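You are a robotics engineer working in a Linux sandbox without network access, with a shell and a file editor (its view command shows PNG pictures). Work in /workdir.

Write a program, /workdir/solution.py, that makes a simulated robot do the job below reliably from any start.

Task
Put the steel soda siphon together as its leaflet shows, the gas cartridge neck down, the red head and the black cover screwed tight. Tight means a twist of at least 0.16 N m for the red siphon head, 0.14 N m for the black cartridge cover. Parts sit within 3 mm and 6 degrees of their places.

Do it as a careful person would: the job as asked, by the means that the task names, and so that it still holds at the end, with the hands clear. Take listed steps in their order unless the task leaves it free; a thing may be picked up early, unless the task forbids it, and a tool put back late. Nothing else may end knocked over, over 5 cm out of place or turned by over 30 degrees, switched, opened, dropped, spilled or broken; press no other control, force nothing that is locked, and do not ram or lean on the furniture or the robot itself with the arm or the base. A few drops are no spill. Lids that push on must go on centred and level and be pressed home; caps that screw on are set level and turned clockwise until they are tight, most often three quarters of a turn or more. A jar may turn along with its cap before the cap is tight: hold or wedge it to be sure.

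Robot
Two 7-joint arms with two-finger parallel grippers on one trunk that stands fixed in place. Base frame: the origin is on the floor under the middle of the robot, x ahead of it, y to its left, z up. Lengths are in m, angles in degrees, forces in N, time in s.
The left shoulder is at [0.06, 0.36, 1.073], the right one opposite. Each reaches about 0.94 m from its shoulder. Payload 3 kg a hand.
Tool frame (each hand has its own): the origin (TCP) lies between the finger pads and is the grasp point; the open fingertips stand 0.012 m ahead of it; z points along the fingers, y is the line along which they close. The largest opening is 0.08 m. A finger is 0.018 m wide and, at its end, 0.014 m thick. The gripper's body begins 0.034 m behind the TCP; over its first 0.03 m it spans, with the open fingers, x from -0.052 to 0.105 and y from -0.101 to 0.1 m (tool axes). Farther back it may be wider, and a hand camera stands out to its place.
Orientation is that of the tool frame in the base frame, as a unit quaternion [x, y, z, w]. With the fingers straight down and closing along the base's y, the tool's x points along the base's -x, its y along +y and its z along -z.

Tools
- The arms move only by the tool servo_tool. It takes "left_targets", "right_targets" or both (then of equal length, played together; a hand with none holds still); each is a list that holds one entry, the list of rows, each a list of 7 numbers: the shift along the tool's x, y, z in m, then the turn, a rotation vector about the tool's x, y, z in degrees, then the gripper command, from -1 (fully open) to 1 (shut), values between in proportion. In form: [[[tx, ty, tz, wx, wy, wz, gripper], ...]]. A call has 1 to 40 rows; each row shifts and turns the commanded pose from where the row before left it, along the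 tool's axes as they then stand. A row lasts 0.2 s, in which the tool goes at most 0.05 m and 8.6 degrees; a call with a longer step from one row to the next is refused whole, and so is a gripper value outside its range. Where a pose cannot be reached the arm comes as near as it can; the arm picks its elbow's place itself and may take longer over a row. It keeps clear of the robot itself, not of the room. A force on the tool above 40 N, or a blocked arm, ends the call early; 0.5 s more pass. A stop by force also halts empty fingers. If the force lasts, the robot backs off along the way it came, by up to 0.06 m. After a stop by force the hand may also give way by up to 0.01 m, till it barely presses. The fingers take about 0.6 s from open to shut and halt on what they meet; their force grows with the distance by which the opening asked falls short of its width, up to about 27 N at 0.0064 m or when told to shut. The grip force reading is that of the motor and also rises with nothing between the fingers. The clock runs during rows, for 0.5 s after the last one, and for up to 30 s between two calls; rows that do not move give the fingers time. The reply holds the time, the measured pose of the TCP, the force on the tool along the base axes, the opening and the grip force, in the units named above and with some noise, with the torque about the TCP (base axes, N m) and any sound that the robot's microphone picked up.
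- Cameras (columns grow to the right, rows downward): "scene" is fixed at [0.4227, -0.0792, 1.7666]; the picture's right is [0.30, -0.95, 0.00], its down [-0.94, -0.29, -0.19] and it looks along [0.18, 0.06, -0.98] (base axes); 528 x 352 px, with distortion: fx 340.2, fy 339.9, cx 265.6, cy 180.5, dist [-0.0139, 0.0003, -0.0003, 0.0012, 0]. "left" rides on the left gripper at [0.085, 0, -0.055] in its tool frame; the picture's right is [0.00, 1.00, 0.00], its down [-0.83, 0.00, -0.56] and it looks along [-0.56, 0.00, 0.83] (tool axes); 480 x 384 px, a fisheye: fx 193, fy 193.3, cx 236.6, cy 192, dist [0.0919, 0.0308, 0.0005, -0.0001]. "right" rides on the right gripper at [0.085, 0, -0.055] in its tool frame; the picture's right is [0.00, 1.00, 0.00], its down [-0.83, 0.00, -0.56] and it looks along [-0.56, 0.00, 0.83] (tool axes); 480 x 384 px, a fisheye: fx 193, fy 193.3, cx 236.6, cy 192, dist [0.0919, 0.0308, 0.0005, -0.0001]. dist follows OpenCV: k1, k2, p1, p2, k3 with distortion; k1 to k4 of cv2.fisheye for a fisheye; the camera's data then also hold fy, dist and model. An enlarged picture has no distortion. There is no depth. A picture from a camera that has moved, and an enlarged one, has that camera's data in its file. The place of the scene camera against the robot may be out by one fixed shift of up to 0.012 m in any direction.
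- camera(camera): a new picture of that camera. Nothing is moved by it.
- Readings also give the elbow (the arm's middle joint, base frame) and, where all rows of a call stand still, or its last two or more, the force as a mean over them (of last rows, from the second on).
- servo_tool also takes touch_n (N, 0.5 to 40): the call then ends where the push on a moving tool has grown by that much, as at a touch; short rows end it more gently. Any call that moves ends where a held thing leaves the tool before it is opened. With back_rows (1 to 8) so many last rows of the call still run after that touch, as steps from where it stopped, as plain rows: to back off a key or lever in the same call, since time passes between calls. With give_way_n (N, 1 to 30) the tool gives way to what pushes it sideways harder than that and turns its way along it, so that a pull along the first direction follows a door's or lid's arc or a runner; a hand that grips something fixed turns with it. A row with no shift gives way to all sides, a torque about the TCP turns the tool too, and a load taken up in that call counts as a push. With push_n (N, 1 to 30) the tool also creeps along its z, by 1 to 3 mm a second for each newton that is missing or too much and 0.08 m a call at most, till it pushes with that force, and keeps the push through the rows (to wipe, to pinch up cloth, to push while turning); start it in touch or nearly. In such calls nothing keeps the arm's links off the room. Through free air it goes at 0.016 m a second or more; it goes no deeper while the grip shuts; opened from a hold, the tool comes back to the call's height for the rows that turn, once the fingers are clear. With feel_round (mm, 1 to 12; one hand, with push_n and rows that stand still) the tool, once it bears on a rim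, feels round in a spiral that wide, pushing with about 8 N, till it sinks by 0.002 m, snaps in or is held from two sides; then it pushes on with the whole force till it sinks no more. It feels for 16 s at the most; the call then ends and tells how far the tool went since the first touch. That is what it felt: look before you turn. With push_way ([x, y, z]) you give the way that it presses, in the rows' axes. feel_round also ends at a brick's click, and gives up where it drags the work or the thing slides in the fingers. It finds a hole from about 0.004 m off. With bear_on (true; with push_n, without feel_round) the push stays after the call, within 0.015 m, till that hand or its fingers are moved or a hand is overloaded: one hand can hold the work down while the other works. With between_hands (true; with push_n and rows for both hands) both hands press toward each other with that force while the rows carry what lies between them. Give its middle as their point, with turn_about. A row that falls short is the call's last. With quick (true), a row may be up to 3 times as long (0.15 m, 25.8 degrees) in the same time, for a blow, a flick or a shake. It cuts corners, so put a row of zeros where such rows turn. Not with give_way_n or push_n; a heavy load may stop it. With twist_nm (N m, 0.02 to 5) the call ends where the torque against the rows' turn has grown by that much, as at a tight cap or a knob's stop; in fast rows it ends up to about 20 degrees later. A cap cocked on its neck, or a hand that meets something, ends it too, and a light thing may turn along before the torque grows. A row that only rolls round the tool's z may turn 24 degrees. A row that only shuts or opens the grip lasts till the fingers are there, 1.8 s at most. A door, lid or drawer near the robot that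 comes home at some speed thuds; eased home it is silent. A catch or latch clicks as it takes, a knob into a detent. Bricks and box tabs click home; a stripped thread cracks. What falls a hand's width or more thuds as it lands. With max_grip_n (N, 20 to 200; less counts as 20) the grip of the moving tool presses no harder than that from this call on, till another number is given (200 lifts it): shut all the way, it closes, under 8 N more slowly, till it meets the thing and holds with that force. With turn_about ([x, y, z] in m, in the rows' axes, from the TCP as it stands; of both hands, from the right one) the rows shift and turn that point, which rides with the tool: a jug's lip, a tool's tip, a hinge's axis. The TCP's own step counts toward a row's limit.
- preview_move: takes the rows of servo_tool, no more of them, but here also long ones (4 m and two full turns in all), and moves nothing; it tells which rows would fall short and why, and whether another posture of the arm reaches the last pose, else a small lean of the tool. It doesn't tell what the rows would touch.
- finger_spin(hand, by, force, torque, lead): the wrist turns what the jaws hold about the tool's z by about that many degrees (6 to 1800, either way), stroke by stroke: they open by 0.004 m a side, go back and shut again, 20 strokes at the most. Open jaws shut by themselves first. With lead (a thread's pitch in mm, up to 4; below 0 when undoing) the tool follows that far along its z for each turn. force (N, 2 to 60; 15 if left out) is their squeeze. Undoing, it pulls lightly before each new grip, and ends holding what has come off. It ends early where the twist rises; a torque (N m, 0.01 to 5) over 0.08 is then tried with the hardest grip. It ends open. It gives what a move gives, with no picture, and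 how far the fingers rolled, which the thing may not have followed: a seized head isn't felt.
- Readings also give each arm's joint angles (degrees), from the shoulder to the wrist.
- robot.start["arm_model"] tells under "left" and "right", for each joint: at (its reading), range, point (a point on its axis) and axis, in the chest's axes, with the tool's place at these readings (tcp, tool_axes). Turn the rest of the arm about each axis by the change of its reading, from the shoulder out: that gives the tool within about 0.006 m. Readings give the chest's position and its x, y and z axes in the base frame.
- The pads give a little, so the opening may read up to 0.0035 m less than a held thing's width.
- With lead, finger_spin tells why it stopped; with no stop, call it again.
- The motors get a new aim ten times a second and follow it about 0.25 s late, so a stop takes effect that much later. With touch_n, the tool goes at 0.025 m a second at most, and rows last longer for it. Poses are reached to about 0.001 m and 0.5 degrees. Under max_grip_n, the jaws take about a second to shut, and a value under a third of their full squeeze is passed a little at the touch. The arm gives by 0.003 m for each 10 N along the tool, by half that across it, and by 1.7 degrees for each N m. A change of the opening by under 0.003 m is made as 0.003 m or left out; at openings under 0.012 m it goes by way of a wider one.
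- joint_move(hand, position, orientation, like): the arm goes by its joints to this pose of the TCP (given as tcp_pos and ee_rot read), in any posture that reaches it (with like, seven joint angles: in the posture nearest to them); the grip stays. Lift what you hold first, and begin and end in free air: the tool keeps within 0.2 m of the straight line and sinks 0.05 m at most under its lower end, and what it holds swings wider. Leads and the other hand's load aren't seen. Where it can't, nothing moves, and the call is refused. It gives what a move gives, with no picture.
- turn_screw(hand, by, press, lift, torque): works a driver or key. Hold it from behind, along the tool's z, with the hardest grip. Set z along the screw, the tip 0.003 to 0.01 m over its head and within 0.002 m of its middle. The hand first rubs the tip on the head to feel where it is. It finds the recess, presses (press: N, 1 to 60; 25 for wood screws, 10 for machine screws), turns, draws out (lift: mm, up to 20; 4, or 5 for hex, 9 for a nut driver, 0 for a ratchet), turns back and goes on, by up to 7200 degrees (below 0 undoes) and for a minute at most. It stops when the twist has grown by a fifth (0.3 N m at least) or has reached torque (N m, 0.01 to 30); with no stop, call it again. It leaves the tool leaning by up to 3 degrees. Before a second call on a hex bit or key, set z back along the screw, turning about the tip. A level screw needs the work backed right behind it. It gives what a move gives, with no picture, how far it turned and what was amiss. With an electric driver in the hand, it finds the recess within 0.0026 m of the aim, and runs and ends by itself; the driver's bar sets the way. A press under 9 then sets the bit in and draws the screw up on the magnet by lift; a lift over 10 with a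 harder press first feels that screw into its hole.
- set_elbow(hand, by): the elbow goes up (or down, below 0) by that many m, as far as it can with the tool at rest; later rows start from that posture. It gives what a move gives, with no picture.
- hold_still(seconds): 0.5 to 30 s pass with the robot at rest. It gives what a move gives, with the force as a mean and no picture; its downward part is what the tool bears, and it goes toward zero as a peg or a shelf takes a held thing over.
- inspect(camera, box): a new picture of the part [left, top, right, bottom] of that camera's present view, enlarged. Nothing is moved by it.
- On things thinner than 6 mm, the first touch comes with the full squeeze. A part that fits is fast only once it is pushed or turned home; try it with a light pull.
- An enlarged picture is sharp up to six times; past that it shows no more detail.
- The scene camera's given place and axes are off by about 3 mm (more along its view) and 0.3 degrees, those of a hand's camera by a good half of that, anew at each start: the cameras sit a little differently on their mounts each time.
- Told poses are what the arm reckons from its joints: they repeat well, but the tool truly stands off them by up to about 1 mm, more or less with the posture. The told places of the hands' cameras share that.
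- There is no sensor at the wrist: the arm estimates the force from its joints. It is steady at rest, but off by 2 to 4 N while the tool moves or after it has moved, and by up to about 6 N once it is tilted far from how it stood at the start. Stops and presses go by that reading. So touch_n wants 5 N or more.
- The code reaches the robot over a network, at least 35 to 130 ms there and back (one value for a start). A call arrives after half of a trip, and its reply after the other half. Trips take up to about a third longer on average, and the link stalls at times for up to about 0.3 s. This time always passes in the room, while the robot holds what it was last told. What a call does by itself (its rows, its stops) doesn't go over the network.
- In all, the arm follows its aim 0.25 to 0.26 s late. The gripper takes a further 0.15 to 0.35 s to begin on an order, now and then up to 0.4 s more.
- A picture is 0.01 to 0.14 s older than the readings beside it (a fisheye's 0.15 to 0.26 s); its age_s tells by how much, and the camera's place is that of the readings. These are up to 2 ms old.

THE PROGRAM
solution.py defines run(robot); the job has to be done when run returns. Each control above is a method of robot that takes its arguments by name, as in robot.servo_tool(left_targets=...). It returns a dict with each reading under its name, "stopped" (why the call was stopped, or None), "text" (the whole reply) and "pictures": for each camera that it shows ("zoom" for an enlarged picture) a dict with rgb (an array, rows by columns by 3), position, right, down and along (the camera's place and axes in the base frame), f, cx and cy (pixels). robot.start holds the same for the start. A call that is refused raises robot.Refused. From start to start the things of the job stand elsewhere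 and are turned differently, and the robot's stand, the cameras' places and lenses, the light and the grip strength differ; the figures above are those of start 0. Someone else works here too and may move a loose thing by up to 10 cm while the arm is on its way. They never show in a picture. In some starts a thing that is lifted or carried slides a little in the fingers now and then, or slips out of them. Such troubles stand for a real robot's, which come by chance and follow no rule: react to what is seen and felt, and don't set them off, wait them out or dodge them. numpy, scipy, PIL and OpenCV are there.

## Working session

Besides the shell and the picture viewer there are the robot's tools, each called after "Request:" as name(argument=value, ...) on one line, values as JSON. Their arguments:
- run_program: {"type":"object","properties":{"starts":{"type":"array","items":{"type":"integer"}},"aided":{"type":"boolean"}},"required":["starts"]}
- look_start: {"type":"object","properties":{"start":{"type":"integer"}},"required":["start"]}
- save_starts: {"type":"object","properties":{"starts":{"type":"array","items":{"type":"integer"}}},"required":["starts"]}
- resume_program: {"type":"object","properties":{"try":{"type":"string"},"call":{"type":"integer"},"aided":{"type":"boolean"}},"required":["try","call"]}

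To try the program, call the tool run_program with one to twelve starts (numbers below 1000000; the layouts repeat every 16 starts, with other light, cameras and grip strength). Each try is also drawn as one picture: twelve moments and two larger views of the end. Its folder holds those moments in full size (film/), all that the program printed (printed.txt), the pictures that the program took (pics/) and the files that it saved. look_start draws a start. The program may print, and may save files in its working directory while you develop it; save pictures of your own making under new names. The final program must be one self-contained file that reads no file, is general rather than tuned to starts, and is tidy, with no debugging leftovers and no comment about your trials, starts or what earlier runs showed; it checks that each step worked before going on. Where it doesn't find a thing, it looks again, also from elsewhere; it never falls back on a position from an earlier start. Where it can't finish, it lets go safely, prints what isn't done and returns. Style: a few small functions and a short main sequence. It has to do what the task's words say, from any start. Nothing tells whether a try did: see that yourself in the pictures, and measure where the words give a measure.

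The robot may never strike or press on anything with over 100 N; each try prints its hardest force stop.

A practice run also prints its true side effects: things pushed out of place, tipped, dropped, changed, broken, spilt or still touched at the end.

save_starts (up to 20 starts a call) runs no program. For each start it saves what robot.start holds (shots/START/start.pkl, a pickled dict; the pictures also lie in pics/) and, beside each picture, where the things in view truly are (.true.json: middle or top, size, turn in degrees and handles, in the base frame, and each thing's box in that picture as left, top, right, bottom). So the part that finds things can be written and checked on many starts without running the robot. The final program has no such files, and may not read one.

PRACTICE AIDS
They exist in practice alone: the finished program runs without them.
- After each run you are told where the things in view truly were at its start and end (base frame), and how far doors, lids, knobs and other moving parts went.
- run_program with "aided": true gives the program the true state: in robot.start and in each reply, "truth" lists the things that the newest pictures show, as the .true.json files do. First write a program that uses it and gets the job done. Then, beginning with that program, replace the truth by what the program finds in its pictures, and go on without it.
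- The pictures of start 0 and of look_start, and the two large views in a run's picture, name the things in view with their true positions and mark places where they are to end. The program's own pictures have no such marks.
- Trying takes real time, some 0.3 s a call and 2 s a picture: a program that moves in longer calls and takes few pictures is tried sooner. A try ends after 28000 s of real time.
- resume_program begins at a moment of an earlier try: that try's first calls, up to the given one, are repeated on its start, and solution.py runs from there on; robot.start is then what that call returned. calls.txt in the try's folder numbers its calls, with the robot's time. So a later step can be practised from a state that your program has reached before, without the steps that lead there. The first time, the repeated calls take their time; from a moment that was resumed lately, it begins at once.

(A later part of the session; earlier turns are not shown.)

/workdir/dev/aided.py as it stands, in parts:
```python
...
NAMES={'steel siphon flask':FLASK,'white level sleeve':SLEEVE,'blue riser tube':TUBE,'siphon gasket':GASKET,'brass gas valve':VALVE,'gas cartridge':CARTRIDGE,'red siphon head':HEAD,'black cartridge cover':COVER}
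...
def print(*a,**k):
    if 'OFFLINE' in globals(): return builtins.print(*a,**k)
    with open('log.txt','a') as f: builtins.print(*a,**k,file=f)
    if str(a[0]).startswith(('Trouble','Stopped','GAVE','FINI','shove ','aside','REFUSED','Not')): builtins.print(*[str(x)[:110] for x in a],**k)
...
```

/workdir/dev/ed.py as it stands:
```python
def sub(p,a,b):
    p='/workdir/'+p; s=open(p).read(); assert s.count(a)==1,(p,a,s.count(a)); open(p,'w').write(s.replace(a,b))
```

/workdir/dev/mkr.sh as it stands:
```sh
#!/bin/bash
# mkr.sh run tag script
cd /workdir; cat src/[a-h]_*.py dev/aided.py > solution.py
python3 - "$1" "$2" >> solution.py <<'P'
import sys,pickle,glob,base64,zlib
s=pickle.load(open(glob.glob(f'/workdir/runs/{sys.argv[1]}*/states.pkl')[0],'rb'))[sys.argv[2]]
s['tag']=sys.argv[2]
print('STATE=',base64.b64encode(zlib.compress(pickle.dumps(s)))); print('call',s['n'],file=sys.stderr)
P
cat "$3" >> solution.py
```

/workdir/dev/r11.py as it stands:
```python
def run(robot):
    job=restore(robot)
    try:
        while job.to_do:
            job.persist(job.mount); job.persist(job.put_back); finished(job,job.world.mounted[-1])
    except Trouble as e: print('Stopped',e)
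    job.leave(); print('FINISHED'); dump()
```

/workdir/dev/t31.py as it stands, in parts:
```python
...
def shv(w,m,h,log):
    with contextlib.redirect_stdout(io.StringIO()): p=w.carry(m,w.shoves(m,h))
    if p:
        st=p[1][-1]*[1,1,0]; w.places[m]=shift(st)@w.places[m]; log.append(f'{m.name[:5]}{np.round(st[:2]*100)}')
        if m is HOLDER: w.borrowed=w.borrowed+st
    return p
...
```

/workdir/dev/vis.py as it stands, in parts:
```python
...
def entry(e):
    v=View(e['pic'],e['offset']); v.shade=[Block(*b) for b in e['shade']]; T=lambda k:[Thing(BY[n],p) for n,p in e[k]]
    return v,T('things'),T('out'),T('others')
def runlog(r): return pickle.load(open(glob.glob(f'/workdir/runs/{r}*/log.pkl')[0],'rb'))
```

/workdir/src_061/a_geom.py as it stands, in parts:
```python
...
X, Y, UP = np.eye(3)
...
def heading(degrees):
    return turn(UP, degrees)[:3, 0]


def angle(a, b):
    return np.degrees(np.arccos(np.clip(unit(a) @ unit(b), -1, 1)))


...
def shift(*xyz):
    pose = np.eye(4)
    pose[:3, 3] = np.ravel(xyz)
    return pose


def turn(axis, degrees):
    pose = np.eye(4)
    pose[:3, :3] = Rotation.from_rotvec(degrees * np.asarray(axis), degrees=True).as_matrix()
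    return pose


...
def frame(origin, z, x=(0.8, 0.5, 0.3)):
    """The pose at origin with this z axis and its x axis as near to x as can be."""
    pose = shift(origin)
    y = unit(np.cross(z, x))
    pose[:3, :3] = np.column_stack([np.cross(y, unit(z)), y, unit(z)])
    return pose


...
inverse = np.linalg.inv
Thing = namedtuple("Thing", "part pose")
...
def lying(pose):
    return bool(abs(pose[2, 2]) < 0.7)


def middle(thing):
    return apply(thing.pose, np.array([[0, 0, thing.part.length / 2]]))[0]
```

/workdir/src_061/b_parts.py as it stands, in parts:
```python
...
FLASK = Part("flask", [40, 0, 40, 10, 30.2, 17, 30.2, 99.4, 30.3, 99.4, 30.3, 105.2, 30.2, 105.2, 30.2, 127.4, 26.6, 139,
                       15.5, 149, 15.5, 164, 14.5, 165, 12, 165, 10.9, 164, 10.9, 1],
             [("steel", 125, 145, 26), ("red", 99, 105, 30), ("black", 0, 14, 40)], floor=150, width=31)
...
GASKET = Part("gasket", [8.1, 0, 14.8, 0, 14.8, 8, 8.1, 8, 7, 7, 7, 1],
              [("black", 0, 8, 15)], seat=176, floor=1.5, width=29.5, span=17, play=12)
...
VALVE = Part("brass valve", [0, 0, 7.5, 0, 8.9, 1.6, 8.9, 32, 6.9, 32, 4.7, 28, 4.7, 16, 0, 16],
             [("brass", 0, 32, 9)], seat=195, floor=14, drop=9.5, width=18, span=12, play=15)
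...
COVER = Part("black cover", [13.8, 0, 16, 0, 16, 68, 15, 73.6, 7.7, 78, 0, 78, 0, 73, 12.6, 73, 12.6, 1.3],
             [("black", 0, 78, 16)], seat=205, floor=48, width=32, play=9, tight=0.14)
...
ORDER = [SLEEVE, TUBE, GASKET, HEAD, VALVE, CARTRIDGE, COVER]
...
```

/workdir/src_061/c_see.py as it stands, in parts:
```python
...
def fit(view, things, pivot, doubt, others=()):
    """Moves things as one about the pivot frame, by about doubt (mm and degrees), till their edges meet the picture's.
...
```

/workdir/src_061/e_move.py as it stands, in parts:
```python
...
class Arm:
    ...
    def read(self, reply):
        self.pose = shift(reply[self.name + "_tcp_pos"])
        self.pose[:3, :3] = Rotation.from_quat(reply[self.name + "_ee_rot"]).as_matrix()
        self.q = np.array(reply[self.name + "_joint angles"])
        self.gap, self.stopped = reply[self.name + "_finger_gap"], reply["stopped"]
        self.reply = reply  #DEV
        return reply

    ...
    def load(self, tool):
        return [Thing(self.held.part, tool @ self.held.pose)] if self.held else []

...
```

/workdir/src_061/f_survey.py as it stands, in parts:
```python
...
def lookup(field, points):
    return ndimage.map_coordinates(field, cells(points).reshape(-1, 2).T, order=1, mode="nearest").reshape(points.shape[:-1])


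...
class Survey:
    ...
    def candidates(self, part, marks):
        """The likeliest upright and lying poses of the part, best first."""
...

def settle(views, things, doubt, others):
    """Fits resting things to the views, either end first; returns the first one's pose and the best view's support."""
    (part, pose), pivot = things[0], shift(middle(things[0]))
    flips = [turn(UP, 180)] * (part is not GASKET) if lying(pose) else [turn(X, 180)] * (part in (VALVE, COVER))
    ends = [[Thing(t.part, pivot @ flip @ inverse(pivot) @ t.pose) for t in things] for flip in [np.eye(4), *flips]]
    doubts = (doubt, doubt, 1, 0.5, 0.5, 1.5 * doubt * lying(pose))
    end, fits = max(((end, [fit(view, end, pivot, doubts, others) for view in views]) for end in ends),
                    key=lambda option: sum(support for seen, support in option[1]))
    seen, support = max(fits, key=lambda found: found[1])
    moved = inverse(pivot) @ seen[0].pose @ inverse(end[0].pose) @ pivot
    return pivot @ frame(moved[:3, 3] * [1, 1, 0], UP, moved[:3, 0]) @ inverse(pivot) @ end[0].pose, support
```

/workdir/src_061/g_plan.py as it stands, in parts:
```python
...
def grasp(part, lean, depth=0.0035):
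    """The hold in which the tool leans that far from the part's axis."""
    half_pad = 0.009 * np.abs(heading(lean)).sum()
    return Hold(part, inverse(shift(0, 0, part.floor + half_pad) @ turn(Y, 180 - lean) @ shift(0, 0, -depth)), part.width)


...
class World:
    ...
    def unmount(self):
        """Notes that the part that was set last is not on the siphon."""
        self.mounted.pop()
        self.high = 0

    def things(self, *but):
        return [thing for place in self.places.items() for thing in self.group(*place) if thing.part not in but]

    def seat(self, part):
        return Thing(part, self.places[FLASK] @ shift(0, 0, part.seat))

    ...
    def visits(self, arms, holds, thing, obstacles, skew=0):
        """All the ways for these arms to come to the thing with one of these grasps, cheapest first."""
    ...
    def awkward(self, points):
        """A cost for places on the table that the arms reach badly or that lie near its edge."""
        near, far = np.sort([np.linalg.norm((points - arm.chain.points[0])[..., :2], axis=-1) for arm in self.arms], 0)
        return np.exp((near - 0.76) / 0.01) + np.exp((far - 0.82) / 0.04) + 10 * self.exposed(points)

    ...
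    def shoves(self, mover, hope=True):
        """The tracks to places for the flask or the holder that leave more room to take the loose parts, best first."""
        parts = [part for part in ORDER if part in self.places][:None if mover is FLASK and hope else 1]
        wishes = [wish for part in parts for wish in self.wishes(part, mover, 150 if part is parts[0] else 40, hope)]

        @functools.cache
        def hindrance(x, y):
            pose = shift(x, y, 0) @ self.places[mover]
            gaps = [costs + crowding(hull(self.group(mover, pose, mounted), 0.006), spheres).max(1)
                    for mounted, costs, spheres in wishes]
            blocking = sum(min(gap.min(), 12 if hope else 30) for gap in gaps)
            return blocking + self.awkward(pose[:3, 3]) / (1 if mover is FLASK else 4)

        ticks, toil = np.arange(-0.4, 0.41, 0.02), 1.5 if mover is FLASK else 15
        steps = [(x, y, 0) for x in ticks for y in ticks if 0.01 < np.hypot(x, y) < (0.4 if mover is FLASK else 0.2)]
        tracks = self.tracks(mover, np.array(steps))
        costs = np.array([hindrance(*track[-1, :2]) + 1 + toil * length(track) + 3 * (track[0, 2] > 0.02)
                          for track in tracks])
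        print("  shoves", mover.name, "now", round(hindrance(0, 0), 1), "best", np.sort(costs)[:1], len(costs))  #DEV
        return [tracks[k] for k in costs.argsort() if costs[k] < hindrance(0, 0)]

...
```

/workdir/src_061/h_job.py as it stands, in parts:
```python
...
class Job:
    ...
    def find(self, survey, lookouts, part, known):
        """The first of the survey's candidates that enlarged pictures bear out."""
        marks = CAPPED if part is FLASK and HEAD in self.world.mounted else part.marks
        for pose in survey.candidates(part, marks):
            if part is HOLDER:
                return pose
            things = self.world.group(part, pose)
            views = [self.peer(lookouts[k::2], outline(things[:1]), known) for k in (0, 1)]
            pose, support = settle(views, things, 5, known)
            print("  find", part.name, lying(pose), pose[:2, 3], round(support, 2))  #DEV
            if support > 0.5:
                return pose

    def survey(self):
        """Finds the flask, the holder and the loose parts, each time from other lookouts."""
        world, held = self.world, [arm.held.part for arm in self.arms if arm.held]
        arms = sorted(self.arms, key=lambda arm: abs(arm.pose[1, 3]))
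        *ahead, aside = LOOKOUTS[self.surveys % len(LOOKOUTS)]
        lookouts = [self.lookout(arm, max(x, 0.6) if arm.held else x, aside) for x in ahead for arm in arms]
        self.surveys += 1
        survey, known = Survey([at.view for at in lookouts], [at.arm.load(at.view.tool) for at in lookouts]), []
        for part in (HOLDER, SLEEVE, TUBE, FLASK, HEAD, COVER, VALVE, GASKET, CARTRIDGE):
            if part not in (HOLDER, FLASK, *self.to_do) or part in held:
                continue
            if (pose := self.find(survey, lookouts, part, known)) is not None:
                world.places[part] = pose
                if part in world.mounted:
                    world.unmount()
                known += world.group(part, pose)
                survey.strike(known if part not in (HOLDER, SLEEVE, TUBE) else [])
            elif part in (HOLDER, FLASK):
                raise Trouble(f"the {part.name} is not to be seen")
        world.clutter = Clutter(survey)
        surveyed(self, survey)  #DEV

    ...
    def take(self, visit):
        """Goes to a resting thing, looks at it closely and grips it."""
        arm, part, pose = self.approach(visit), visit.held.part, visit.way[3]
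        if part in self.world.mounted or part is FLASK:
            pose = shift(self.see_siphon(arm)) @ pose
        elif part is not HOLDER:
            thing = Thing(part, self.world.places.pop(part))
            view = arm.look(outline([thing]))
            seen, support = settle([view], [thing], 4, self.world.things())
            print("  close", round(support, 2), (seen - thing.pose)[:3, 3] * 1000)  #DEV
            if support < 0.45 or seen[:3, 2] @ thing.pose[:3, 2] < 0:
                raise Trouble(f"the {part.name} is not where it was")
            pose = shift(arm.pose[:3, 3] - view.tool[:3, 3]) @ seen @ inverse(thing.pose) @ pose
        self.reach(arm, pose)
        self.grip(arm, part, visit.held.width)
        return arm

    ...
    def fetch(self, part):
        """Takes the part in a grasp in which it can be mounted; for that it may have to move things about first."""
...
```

View /workdir/dev/a.png

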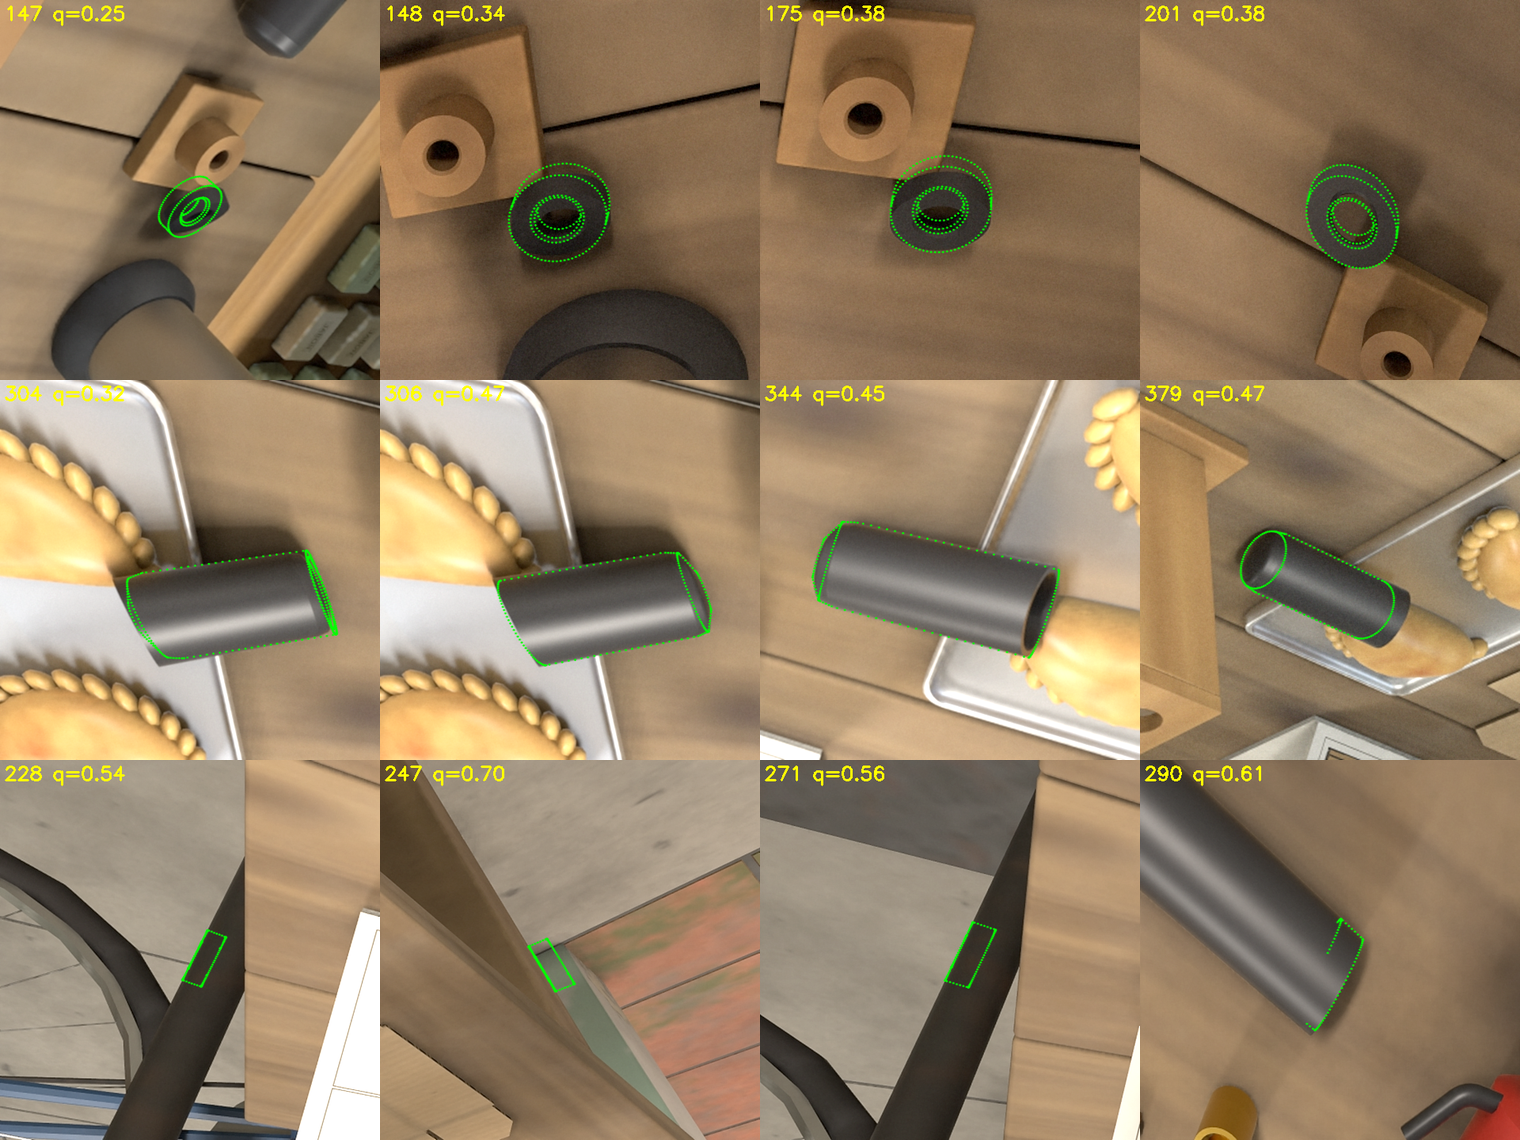

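```bash
cd /workdir; cat > /tmp/e6.py <<'E'
import sys; sys.path.insert(0,'/workdir/dev')
from ed import sub
H='src/h_job.py'; G='src/g_plan.py'; F='src/f_survey.py'
s=open('/workdir/'+F).read(); s=s[:s.index('def settle(')]+'''def either_end(things):
    """The things as they are and, where that would look much the same, the other way round."""
    (part, pose), pivot = things[0], shift(middle(things[0]))
    flips = [turn(UP, 180)] * (part is not GASKET) if lying(pose) else [turn(X, 180)] * (part in (VALVE, COVER))
    return [[Thing(t.part, pivot @ flip @ inverse(pivot) @ t.pose) for t in things] for flip in [np.eye(4), *flips]]


def settle(views, things, doubt, others):
    """Fits resting things to the views; returns the first one's pose and the best view's support."""
    (part, pose), pivot = things[0], shift(middle(things[0]))
    doubts = (doubt, doubt, 1, 0.5, 0.5, 1.5 * doubt * lying(pose))
    end, fits = max(((end, [fit(view, end, pivot, doubts, others) for view in views]) for end in either_end(things)),
                    key=lambda option: sum(support for seen, support in option[1]))
    seen, support = max(fits, key=lambda found: found[1])
    if part is GASKET and lying(pose):   # seen edge on, it looks like any two lines
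        support = min(support for _, support in fits)
    moved = inverse(pivot) @ seen[0].pose @ inverse(end[0].pose) @ pivot
    return pivot @ frame(moved[:3, 3] * [1, 1, 0], UP, moved[:3, 0]) @ inverse(pivot) @ end[0].pose, support


def propped(views, thing, others):
    """Fits a part that lies on something low or leans on it; returns its pose and the worst view's support."""
    pivot, slant = shift(middle(thing)), np.degrees(0.012 / max(thing.part.length, 0.03))
    moves = [np.eye(4), shift(0.011 * UP)] + [shift(0.005 * UP) @ turn(heading(yaw), slant) for yaw in range(0, 360, 60)]
    starts = [Thing(thing.part, pivot @ move @ inverse(pivot) @ end.pose) for end, in either_end([thing]) for move in moves]
    doubts = (4, 4, 3, slant / 3, slant / 3, 6)
    seen, _ = max((fit(view, [start], pivot, doubts, others) for view in views for start in starts), key=lambda f: f[1])
    return seen[0].pose, min(fit(view, seen, pivot, (3, 3, 3, 2, 2, 2), others)[1] for view in views)
'''
open('/workdir/'+F,'w').write(s)
sub(H,'''        for pose in survey.candidates(part, marks):
''','''        doubtful = []
        for pose in survey.candidates(part, marks):
''')
sub(H,'''            if support > 0.5:
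                return pose

''','''            if support > 0.5:
                return pose
            doubtful.append((views, things[0]))
        for views, thing in doubtful[:3] * (part in ORDER):
            pose, support = propped(views, thing, known)
            print("  propped", part.name, pose[:3, 2], pose[:3, 3], round(support, 2))  #DEV
            if support > 0.5:
                return pose

''')
sub(H,'''            if (pose := self.find(survey, lookouts, part, known)) is not None:
''','''            pose = self.find(survey, lookouts, part, known)
            if pose is None and part is FLASK and set(self.to_do) & set(world.mounted):
                world.unmount()
                pose = self.find(survey, lookouts, part, known)
            if pose is not None:
''')
sub(H,'''            if support < 0.45 or seen[:3, 2]''','''            if support < 0.55:
                seen, support = max((seen, support + 0.1), propped([view], thing, self.world.things()), key=lambda f: f[1])
                print("  close propped", round(support, 2), (seen - thing.pose)[:3, 3] * 1000, angle(seen[:3, 2], thing.pose[:3, 2]))  #DEV
            if support < 0.55 or seen[:3, 2]''')
sub(G,'if costs[k] < hindrance(0, 0)]','if costs[k] < min(hindrance(0, 0), np.inf if hope else 30)]')
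E
python3 /tmp/e6.py; cat > dev/t62.py <<'E'
# free fits on the logged survey zooms whose resting fit failed
from vis import *
def groups(r):
    L=runlog(r); i=0
    while i<len(L):
        e=L[i]
        if e['doubt'][0]==5 and len(e['things'])==1 and e['things'][0][0] not in ('flask',):
            j=i
            while j<len(L) and L[j]['doubt'][0]==5 and np.allclose(L[j]['pivot'],e['pivot']): j+=1
            yield i,L[i:j]; i=j
        else: i+=1
for r in sys.argv[1:]:
    S=pickle.load(open(glob.glob(f'/workdir/runs/{r}*/states.pkl')[0],'rb')); n=0; lows=[]
    for i,g in groups(r):
        if max(e['support'] for e in g)>0.5 and not (g[0]['things'][0][0]=='gasket' and lying(g[0]['things'][0][1]) and min(e['support'] for e in g)<0.5): continue
        views=[entry(e)[0] for e in g[:2]]; th=entry(g[0])[1][0]; t=time.time()
        pose,q=propped(views,th,entry(g[0])[3]); c=middle(Thing(th.part,pose)); nm={p:n for n,p in NAMES.items()}[th.part]
        err,tt=min((np.linalg.norm(c-s['T'][nm]['centre']),s['T'][nm]['tilt']) for s in S.values() if nm in s['T'])
        if q>0.42 or err<0.02: print(r,i,th.part.name,f"q={q:.2f} err {err*1000:.0f} tilt {angle(pose[:3,2],UP):.0f}/{tt} {time.time()-t:.1f}s",flush=True)
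        else: lows.append(round(q,2))
    print(r,'others',len(lows),max(lows,default=0))
E
cd dev; timeout 570 python3 t62.py 062_start125 > /tmp/o1 & cd /workdir/dev; timeout 570 python3 t62.py 062_start124 > /tmp/o2; wait; cat /tmp/o1 /tmp/o2
```

```text
062_start125 143 gasket q=0.39 err 9 tilt 123/154 6.7s
062_start125 147 gasket q=0.72 err 2 tilt 26/154 5.2s
062_start125 173 gasket q=0.23 err 4 tilt 80/154 4.4s
062_start125 175 gasket q=0.75 err 3 tilt 26/154 5.5s
062_start125 198 gasket q=0.32 err 7 tilt 78/154 5.1s
062_start125 200 gasket q=0.77 err 2 tilt 26/154 4.5s
062_start125 229 gasket q=0.34 err 1 tilt 100/154 3.5s
062_start125 231 gasket q=0.78 err 2 tilt 26/154 5.3s
062_start125 262 gasket q=0.28 err 11 tilt 110/154 4.3s
062_start125 264 gasket q=0.73 err 1 tilt 26/154 5.3s
062_start125 289 gasket q=0.30 err 12 tilt 110/154 4.7s
062_start125 291 gasket q=0.75 err 2 tilt 27/154 6.6s
062_start125 322 gasket q=0.75 err 3 tilt 143/154 4.3s
062_start125 324 gasket q=0.79 err 2 tilt 26/154 5.5s
062_start125 others 31 0.35
062_start124 304 black cover q=0.70 err 2 tilt 103/104 9.1s
062_start124 342 black cover q=0.54 err 6 tilt 104/104 8.5s
062_start124 377 black cover q=0.63 err 2 tilt 104/104 10.8s
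062_start124 413 black cover q=0.59 err 4 tilt 100/104 3.7s
062_start124 451 black cover q=0.56 err 2 tilt 104/104 4.1s
062_start124 463 black cover q=0.14 err 17 tilt 87/104 3.6s
062_start124 489 black cover q=0.54 err 4 tilt 104/104 3.9s
062_start124 527 black cover q=0.60 err 1 tilt 104/104 3.8s
062_start124 others 49 0.32
```

```bash
cd /workdir; python3 - <<'E'
import sys; sys.path.insert(0,'/workdir/dev')
from ed import sub
sub('src/h_job.py','''pose[:3, 3], round(support, 2))  #DEV
            if support > 0.5:
                return pose

''','''pose[:3, 3], round(support, 2))  #DEV
            if support > 0.45:
                return pose

''')
E
grep -A12 "OWN DROP gasket" runs/062_start125/log.txt | grep "^@" | head -1; grep "^@\|OWN DROP" runs/062_start125/log.txt | tail -9 | head -3; grep "^@\|OWN DROP" runs/062_start124/log.txt | tail -9 | head -3; cd dev; (for r in 062_start120 061_start122 045_start64 058_start116; do timeout 900 python3 t62.py $r; done > /tmp/o3 2>&1 &) 
```

```text
@done blue riser tube call 330
OWN DROP gasket [ 0.62 -0.17  0.97]
@survey4 call 426
@done gas cartridge call 901
OWN DROP black cover [0.7  0.22 1.09]
@survey9 call 981
```

```bash
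cd /workdir; sed -i 's/job.leave(); print(.FINISHED.); dump()/job.leave(); print("FINISHED",len(job.to_do)); dump()/' dev/r11.py; dev/mkr.sh 062_start125 survey4 dev/r11.py
```

```text
call 426
```

Request:
resume_program(try="062_start125", call=426, aided=true)

```text
start 125: the program ran to its end; ended at 1934 s after 795 calls; force stops 0; side effects: none; picture: runs/063_start125/film.png
truly, at the start (base frame, m): steel siphon flask middle [0.716, -0.044, 0.822], turned 89.0 degrees; white level sleeve middle [0.762, 0.111, 0.864], turned -95.0 degrees; blue riser tube middle [0.818, 0.106, 0.824], turned -95.0 degrees; siphon gasket middle [0.62, 0.113, 0.744], turned 41.0 degrees; brass gas valve middle [0.623, -0.009, 0.756], turned -142.0 degrees; gas cartridge middle [0.532, 0.006, 0.773], turned 73.0 degrees; red siphon head middle [0.832, -0.005, 0.76], turned -108.0 degrees; black cartridge cover middle [0.792, -0.161, 0.756], turned 168.0 degrees; empanada middle [0.647, 0.275, 0.759], turned -86.0 degrees; empanada middle [0.73, 0.275, 0.759], turned -93.0 degrees; baking tray middle [0.725, 0.275, 0.745], turned -90.0 degrees; cartridge holder middle [0.705, -0.165, 0.753], turned -90.0 degrees; tube holder middle [0.79, 0.109, 0.81], turned -95.0 degrees; empanada box left front ear middle [0.596, 0.442, 0.741], turned to -0.0 degrees (shut 90.0, open 0.0); empanada middle [0.813, 0.275, 0.759], turned -88.0 degrees; empanada box inner wall middle [0.725, 0.393, 0.741], turned to 0.0 degrees (shut 90.0, open 0.0)
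truly, at the end (base frame, m): steel siphon flask middle [0.651, -0.062, 0.822], turned 51.0 degrees; brass gas valve middle [0.651, -0.063, 0.951], turned 171.0 degrees; gas cartridge middle [0.652, -0.063, 0.98], turned 38.0 degrees; red siphon head middle [0.654, -0.061, 0.925], turned -162.0 degrees; black cartridge cover middle [0.651, -0.062, 0.984], turned -135.0 degrees; empanada box left front ear middle [0.596, 0.442, 0.741], turned to -0.0 degrees (shut 90.0, open 0.0); empanada box left side middle [0.596, 0.543, 0.741], turned to 0.0 degrees (shut 90.0, open 0.0)
truly, parts that move: empanada box left front ear turns from 90 (shut) to 0 (open) degrees: -0 at the start, -0 to -0 on the way, -0 at the end; empanada box inner wall turns from 90 (shut) to 0 (open) degrees: 0 at the start, 0 to 0 on the way, 0 at the end; empanada box wall top turns from 90 (shut) to 0 (open) degrees: -0 at the start, -0 to -0 on the way, -0 at the end; empanada box left side turns from 90 (shut) to 0 (open) degrees: 0 at the start, 0 to 0 on the way, 0 at the end; empanada box front wall turns from 90 (shut) to 0 (open) degrees: -0 at the start, -0 to -0 on the way, -0 at the end; empanada box right front ear turns from 90 (shut) to 0 (open) degrees: -0 at the start, -0 to -0 on the way, -0 at the end
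Trouble: the fingers met something on the way
Trouble: stopped (right hand): the held thing left the tool; the commanded pose is now the measured one
Trouble: stopped (right hand): the held thing left the tool; the commanded pose is now the measured one
Trouble: the siphon is not where it was
aside black cover right 90 0.032 2.92
Trouble: stopped in row 1 (right hand): the held thing left the tool; the commanded pose is now the measured one
FINISHED 0
```

```bash
cd /workdir; cat /tmp/o3; dev/mkr.sh 062_start124 survey9 dev/r11.py
```

```text
062_start120 128 gasket q=0.18 err 9 tilt 87/0 1.4s
062_start120 398 gas cartridge q=0.48 err 439 tilt 93/0 2.4s
062_start120 534 gas cartridge q=0.46 err 412 tilt 98/0 2.5s
062_start120 others 86 0.42
061_start122 others 48 0.3
045_start64 others 29 0.33
058_start116 81 gasket q=0.30 err 6 tilt 25/90 1.5s
058_start116 104 gasket q=0.15 err 8 tilt 20/90 1.4s
058_start116 132 gasket q=0.19 err 8 tilt 26/90 1.5s
058_start116 155 gasket q=0.22 err 8 tilt 30/90 1.4s
058_start116 178 gasket q=0.31 err 5 tilt 26/90 2.0s
058_start116 202 gasket q=0.17 err 14 tilt 29/90 1.5s
058_start116 229 gasket q=0.22 err 6 tilt 28/90 1.3s
058_start116 others 16 0.27call 981
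```

Request:
resume_program(try="062_start124", call=981, aided=true)

```text
start 124: the program ran to its end; ended at 1824 s after 331 calls; force stops 0; side effects: none; picture: runs/064_start124/film.png
truly, at the start (base frame, m): steel siphon flask middle [0.743, 0.061, 0.822], turned -160.0 degrees; white level sleeve middle [0.788, 0.173, 0.864], turned -83.0 degrees; blue riser tube middle [0.843, 0.179, 0.824], turned -83.0 degrees; siphon gasket middle [0.867, -0.095, 0.744], turned 17.0 degrees; brass gas valve middle [0.769, -0.033, 0.756], turned 107.0 degrees; gas cartridge middle [0.561, -0.068, 0.773], turned 39.0 degrees; red siphon head middle [0.603, 0.242, 0.76], turned 98.0 degrees; black cartridge cover middle [0.643, 0.117, 0.756], turned 102.0 degrees; cartridge holder middle [0.705, -0.065, 0.753], turned -90.0 degrees; empanada middle [0.647, 0.375, 0.759], turned -86.0 degrees
truly, at the end (base frame, m): steel siphon flask middle [0.76, 0.056, 0.822], turned 125.0 degrees; brass gas valve middle [0.76, 0.056, 0.951], turned 71.0 degrees; gas cartridge middle [0.76, 0.055, 0.98], turned 11.0 degrees; red siphon head middle [0.761, 0.054, 0.925], turned 102.0 degrees; black cartridge cover middle [0.76, 0.056, 0.984], turned 60.0 degrees; empanada box left front ear middle [0.596, 0.542, 0.741], turned to -0.0 degrees (shut 90.0, open 0.0); empanada middle [0.646, 0.376, 0.759], turned -87.0 degrees
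truly, parts that move: empanada box inner wall turns from 90 (shut) to 0 (open) degrees: 0 at the start, 0 to 0 on the way, 0 at the end; empanada box wall top turns from 90 (shut) to 0 (open) degrees: -0 at the start, -0 to -0 on the way, -0 at the end; empanada box front wall turns from 90 (shut) to 0 (open) degrees: -0 at the start, -0 to -0 on the way, -0 at the end; empanada box left front ear turns from 90 (shut) to 0 (open) degrees: -0 at the start, -0 to -0 on the way, -0 at the end; empanada box right front ear turns from 90 (shut) to 0 (open) degrees: -0 at the start, -0 to -0 on the way, -0 at the end
Trouble: the siphon is not where it was
aside black cover left 90 0.032 4.24
Trouble: the fingers met something on the way
aside black cover left 90 0.032 3.29
Trouble: stopped in row 17 (left hand): the held thing left the tool; the commanded pose is now the measured one
FINISHED 0
```

```bash
cd /workdir; python3 - <<'E'
import sys; sys.path.insert(0,'/workdir/dev')
from ed import sub
sub('src/h_job.py','''pose[:3, 3], round(support, 2))  #DEV
            if support > 0.45:
''','''pose[:3, 3], round(support, 2))  #DEV
            if support > 0.5:
''')
E
rm -rf src_064; cp -r src src_064
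cat > dev/t63.py <<'E'
# whole-job plan: how far inland the flask stands for each part, and the grasp costs
from t31 import *
ALWAYS=sys.argv[1]=='1'; tot=[]
for a in sys.argv[2:]:
    f=sorted(glob.glob(f'/workdir/runs/*_start{a}/survey1.pkl'))[-1][:-12]; job,s=load(f); w=job.world; log=[]; t=time.time(); ins=[]
    inl=lambda:float(lookup(w.clutter.inland,w.places[FLASK][:3,3][None])[0])*100
    if not ALWAYS: shv(w,FLASK,True,log)
    for part in ORDER:
        if ALWAYS or w.awkward(w.places[FLASK][:3,3])>2.5: shv(w,FLASK,True,log)
        if not fetch(w,part,log): log.append('FAIL')
        ins.append(round(inl())); w.places.pop(part,0); w.mounted.append(part)
        if not w.visits(w.arms,[(0,grasp(part,0)._replace(part=None))],Thing(part,shift(part.drop*UP)@w.seat(part).pose),w.things(part)): log.append('NOVER')
    cost=sum(float(l.split('/')[1]) for l in log if l[0] in 'lr' and '/' in l)
    print(f'L{int(a)%16}',ins,f'cost {cost:.0f} shoves',sum(l.startswith('flask') for l in log),*[l for l in log if l[:2] in('FA','NO','as','tu')],f'{time.time()-t:.0f}s',flush=True)
E
ls runs/*/survey1.pkl | sed 's/.*start//; s/\/.*//' | sort -n | uniq | awk '{l[$1%16]=$1} END {for(i=0;i<16;i++) printf "%s ", l[i]}'; echo; cd dev; cat t20.py | head -20
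```

```text
112 97 98 99 116 101 102 103 120 121 122 123 124 125 126 95 
from vis import *
from t19 import plot
import io,contextlib
class R:
    class Refused(Exception): pass
def load(folder,tag='survey1'):
    s=pickle.load(open(folder+'/states.pkl','rb'))[tag]; r=R(); r.start=s['start']
    for k in ('left','right'): r.start['pictures'][k]['rgb']=np.zeros((384,480,3),np.uint8)
    job=Job(r); unpack(job,s); return job,s
lean=lambda h:round(-np.degrees(np.arctan2(h.pose[0, 2], -h.pose[2, 2])))
def shove(w,m):
    o=io.StringIO()
    with contextlib.redirect_stdout(o): p=w.carry(m,w.shoves(m))
    if p:
        st=p[1][-1]*[1,1,0]
        if m is HOLDER: w.borrowed=w.borrowed+st
        w.places[m]=shift(st)@w.places[m]; print(f' [{m.name[:5]} {p[0].arm.name[0]}{lean(p[0].held)} {np.round(st[:2]*100)} via {np.round(p[1][1]*100)} {re.search("now [0-9.]+",o.getvalue()).group()}]',end='')
    return p
def simulate(w):
    shove(w,FLASK); im=plot(w.things(),[],'')
```

```bash
cd /workdir && ls && cat dev/final.sh && wc -l src/*.py && cat dev/t63.py
```

```text
dev
pics
runs
shots
solution.py
src
src_043
src_045
src_054
src_057
src_061
src_064
src_old1
src_old2
start0
#!/bin/bash
cd /workdir; cat src/[a-i]_*.py | grep -v '#DEV' > solution.py; python3 -c "import ast;ast.parse(open('solution.py').read())"; wc -l solution.py
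  101 src/a_geom.py
  116 src/b_parts.py
  117 src/c_see.py
  148 src/d_arm.py
  115 src/e_move.py
  140 src/f_survey.py
  314 src/g_plan.py
  492 src/h_job.py
   17 src/i_main.py
 1560 total
# whole-job plan: how far inland the flask stands for each part, and the grasp costs
from t31 import *
ALWAYS=sys.argv[1]=='1'; tot=[]
for a in sys.argv[2:]:
    f=sorted(glob.glob(f'/workdir/runs/*_start{a}/survey1.pkl'))[-1][:-12]; job,s=load(f); w=job.world; log=[]; t=time.time(); ins=[]
    inl=lambda:float(lookup(w.clutter.inland,w.places[FLASK][:3,3][None])[0])*100
    if not ALWAYS: shv(w,FLASK,True,log)
    for part in ORDER:
        if ALWAYS or w.awkward(w.places[FLASK][:3,3])>2.5: shv(w,FLASK,True,log)
        if not fetch(w,part,log): log.append('FAIL')
        ins.append(round(inl())); w.places.pop(part,0); w.mounted.append(part)
        if not w.visits(w.arms,[(0,grasp(part,0)._replace(part=None))],Thing(part,shift(part.drop*UP)@w.seat(part).pose),w.things(part)): log.append('NOVER')
    cost=sum(float(l.split('/')[1]) for l in log if l[0] in 'lr' and '/' in l)
    print(f'L{int(a)%16}',ins,f'cost {cost:.0f} shoves',sum(l.startswith('flask') for l in log),*[l for l in log if l[:2] in('FA','NO','as','tu')],f'{time.time()-t:.0f}s',flush=True)
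```

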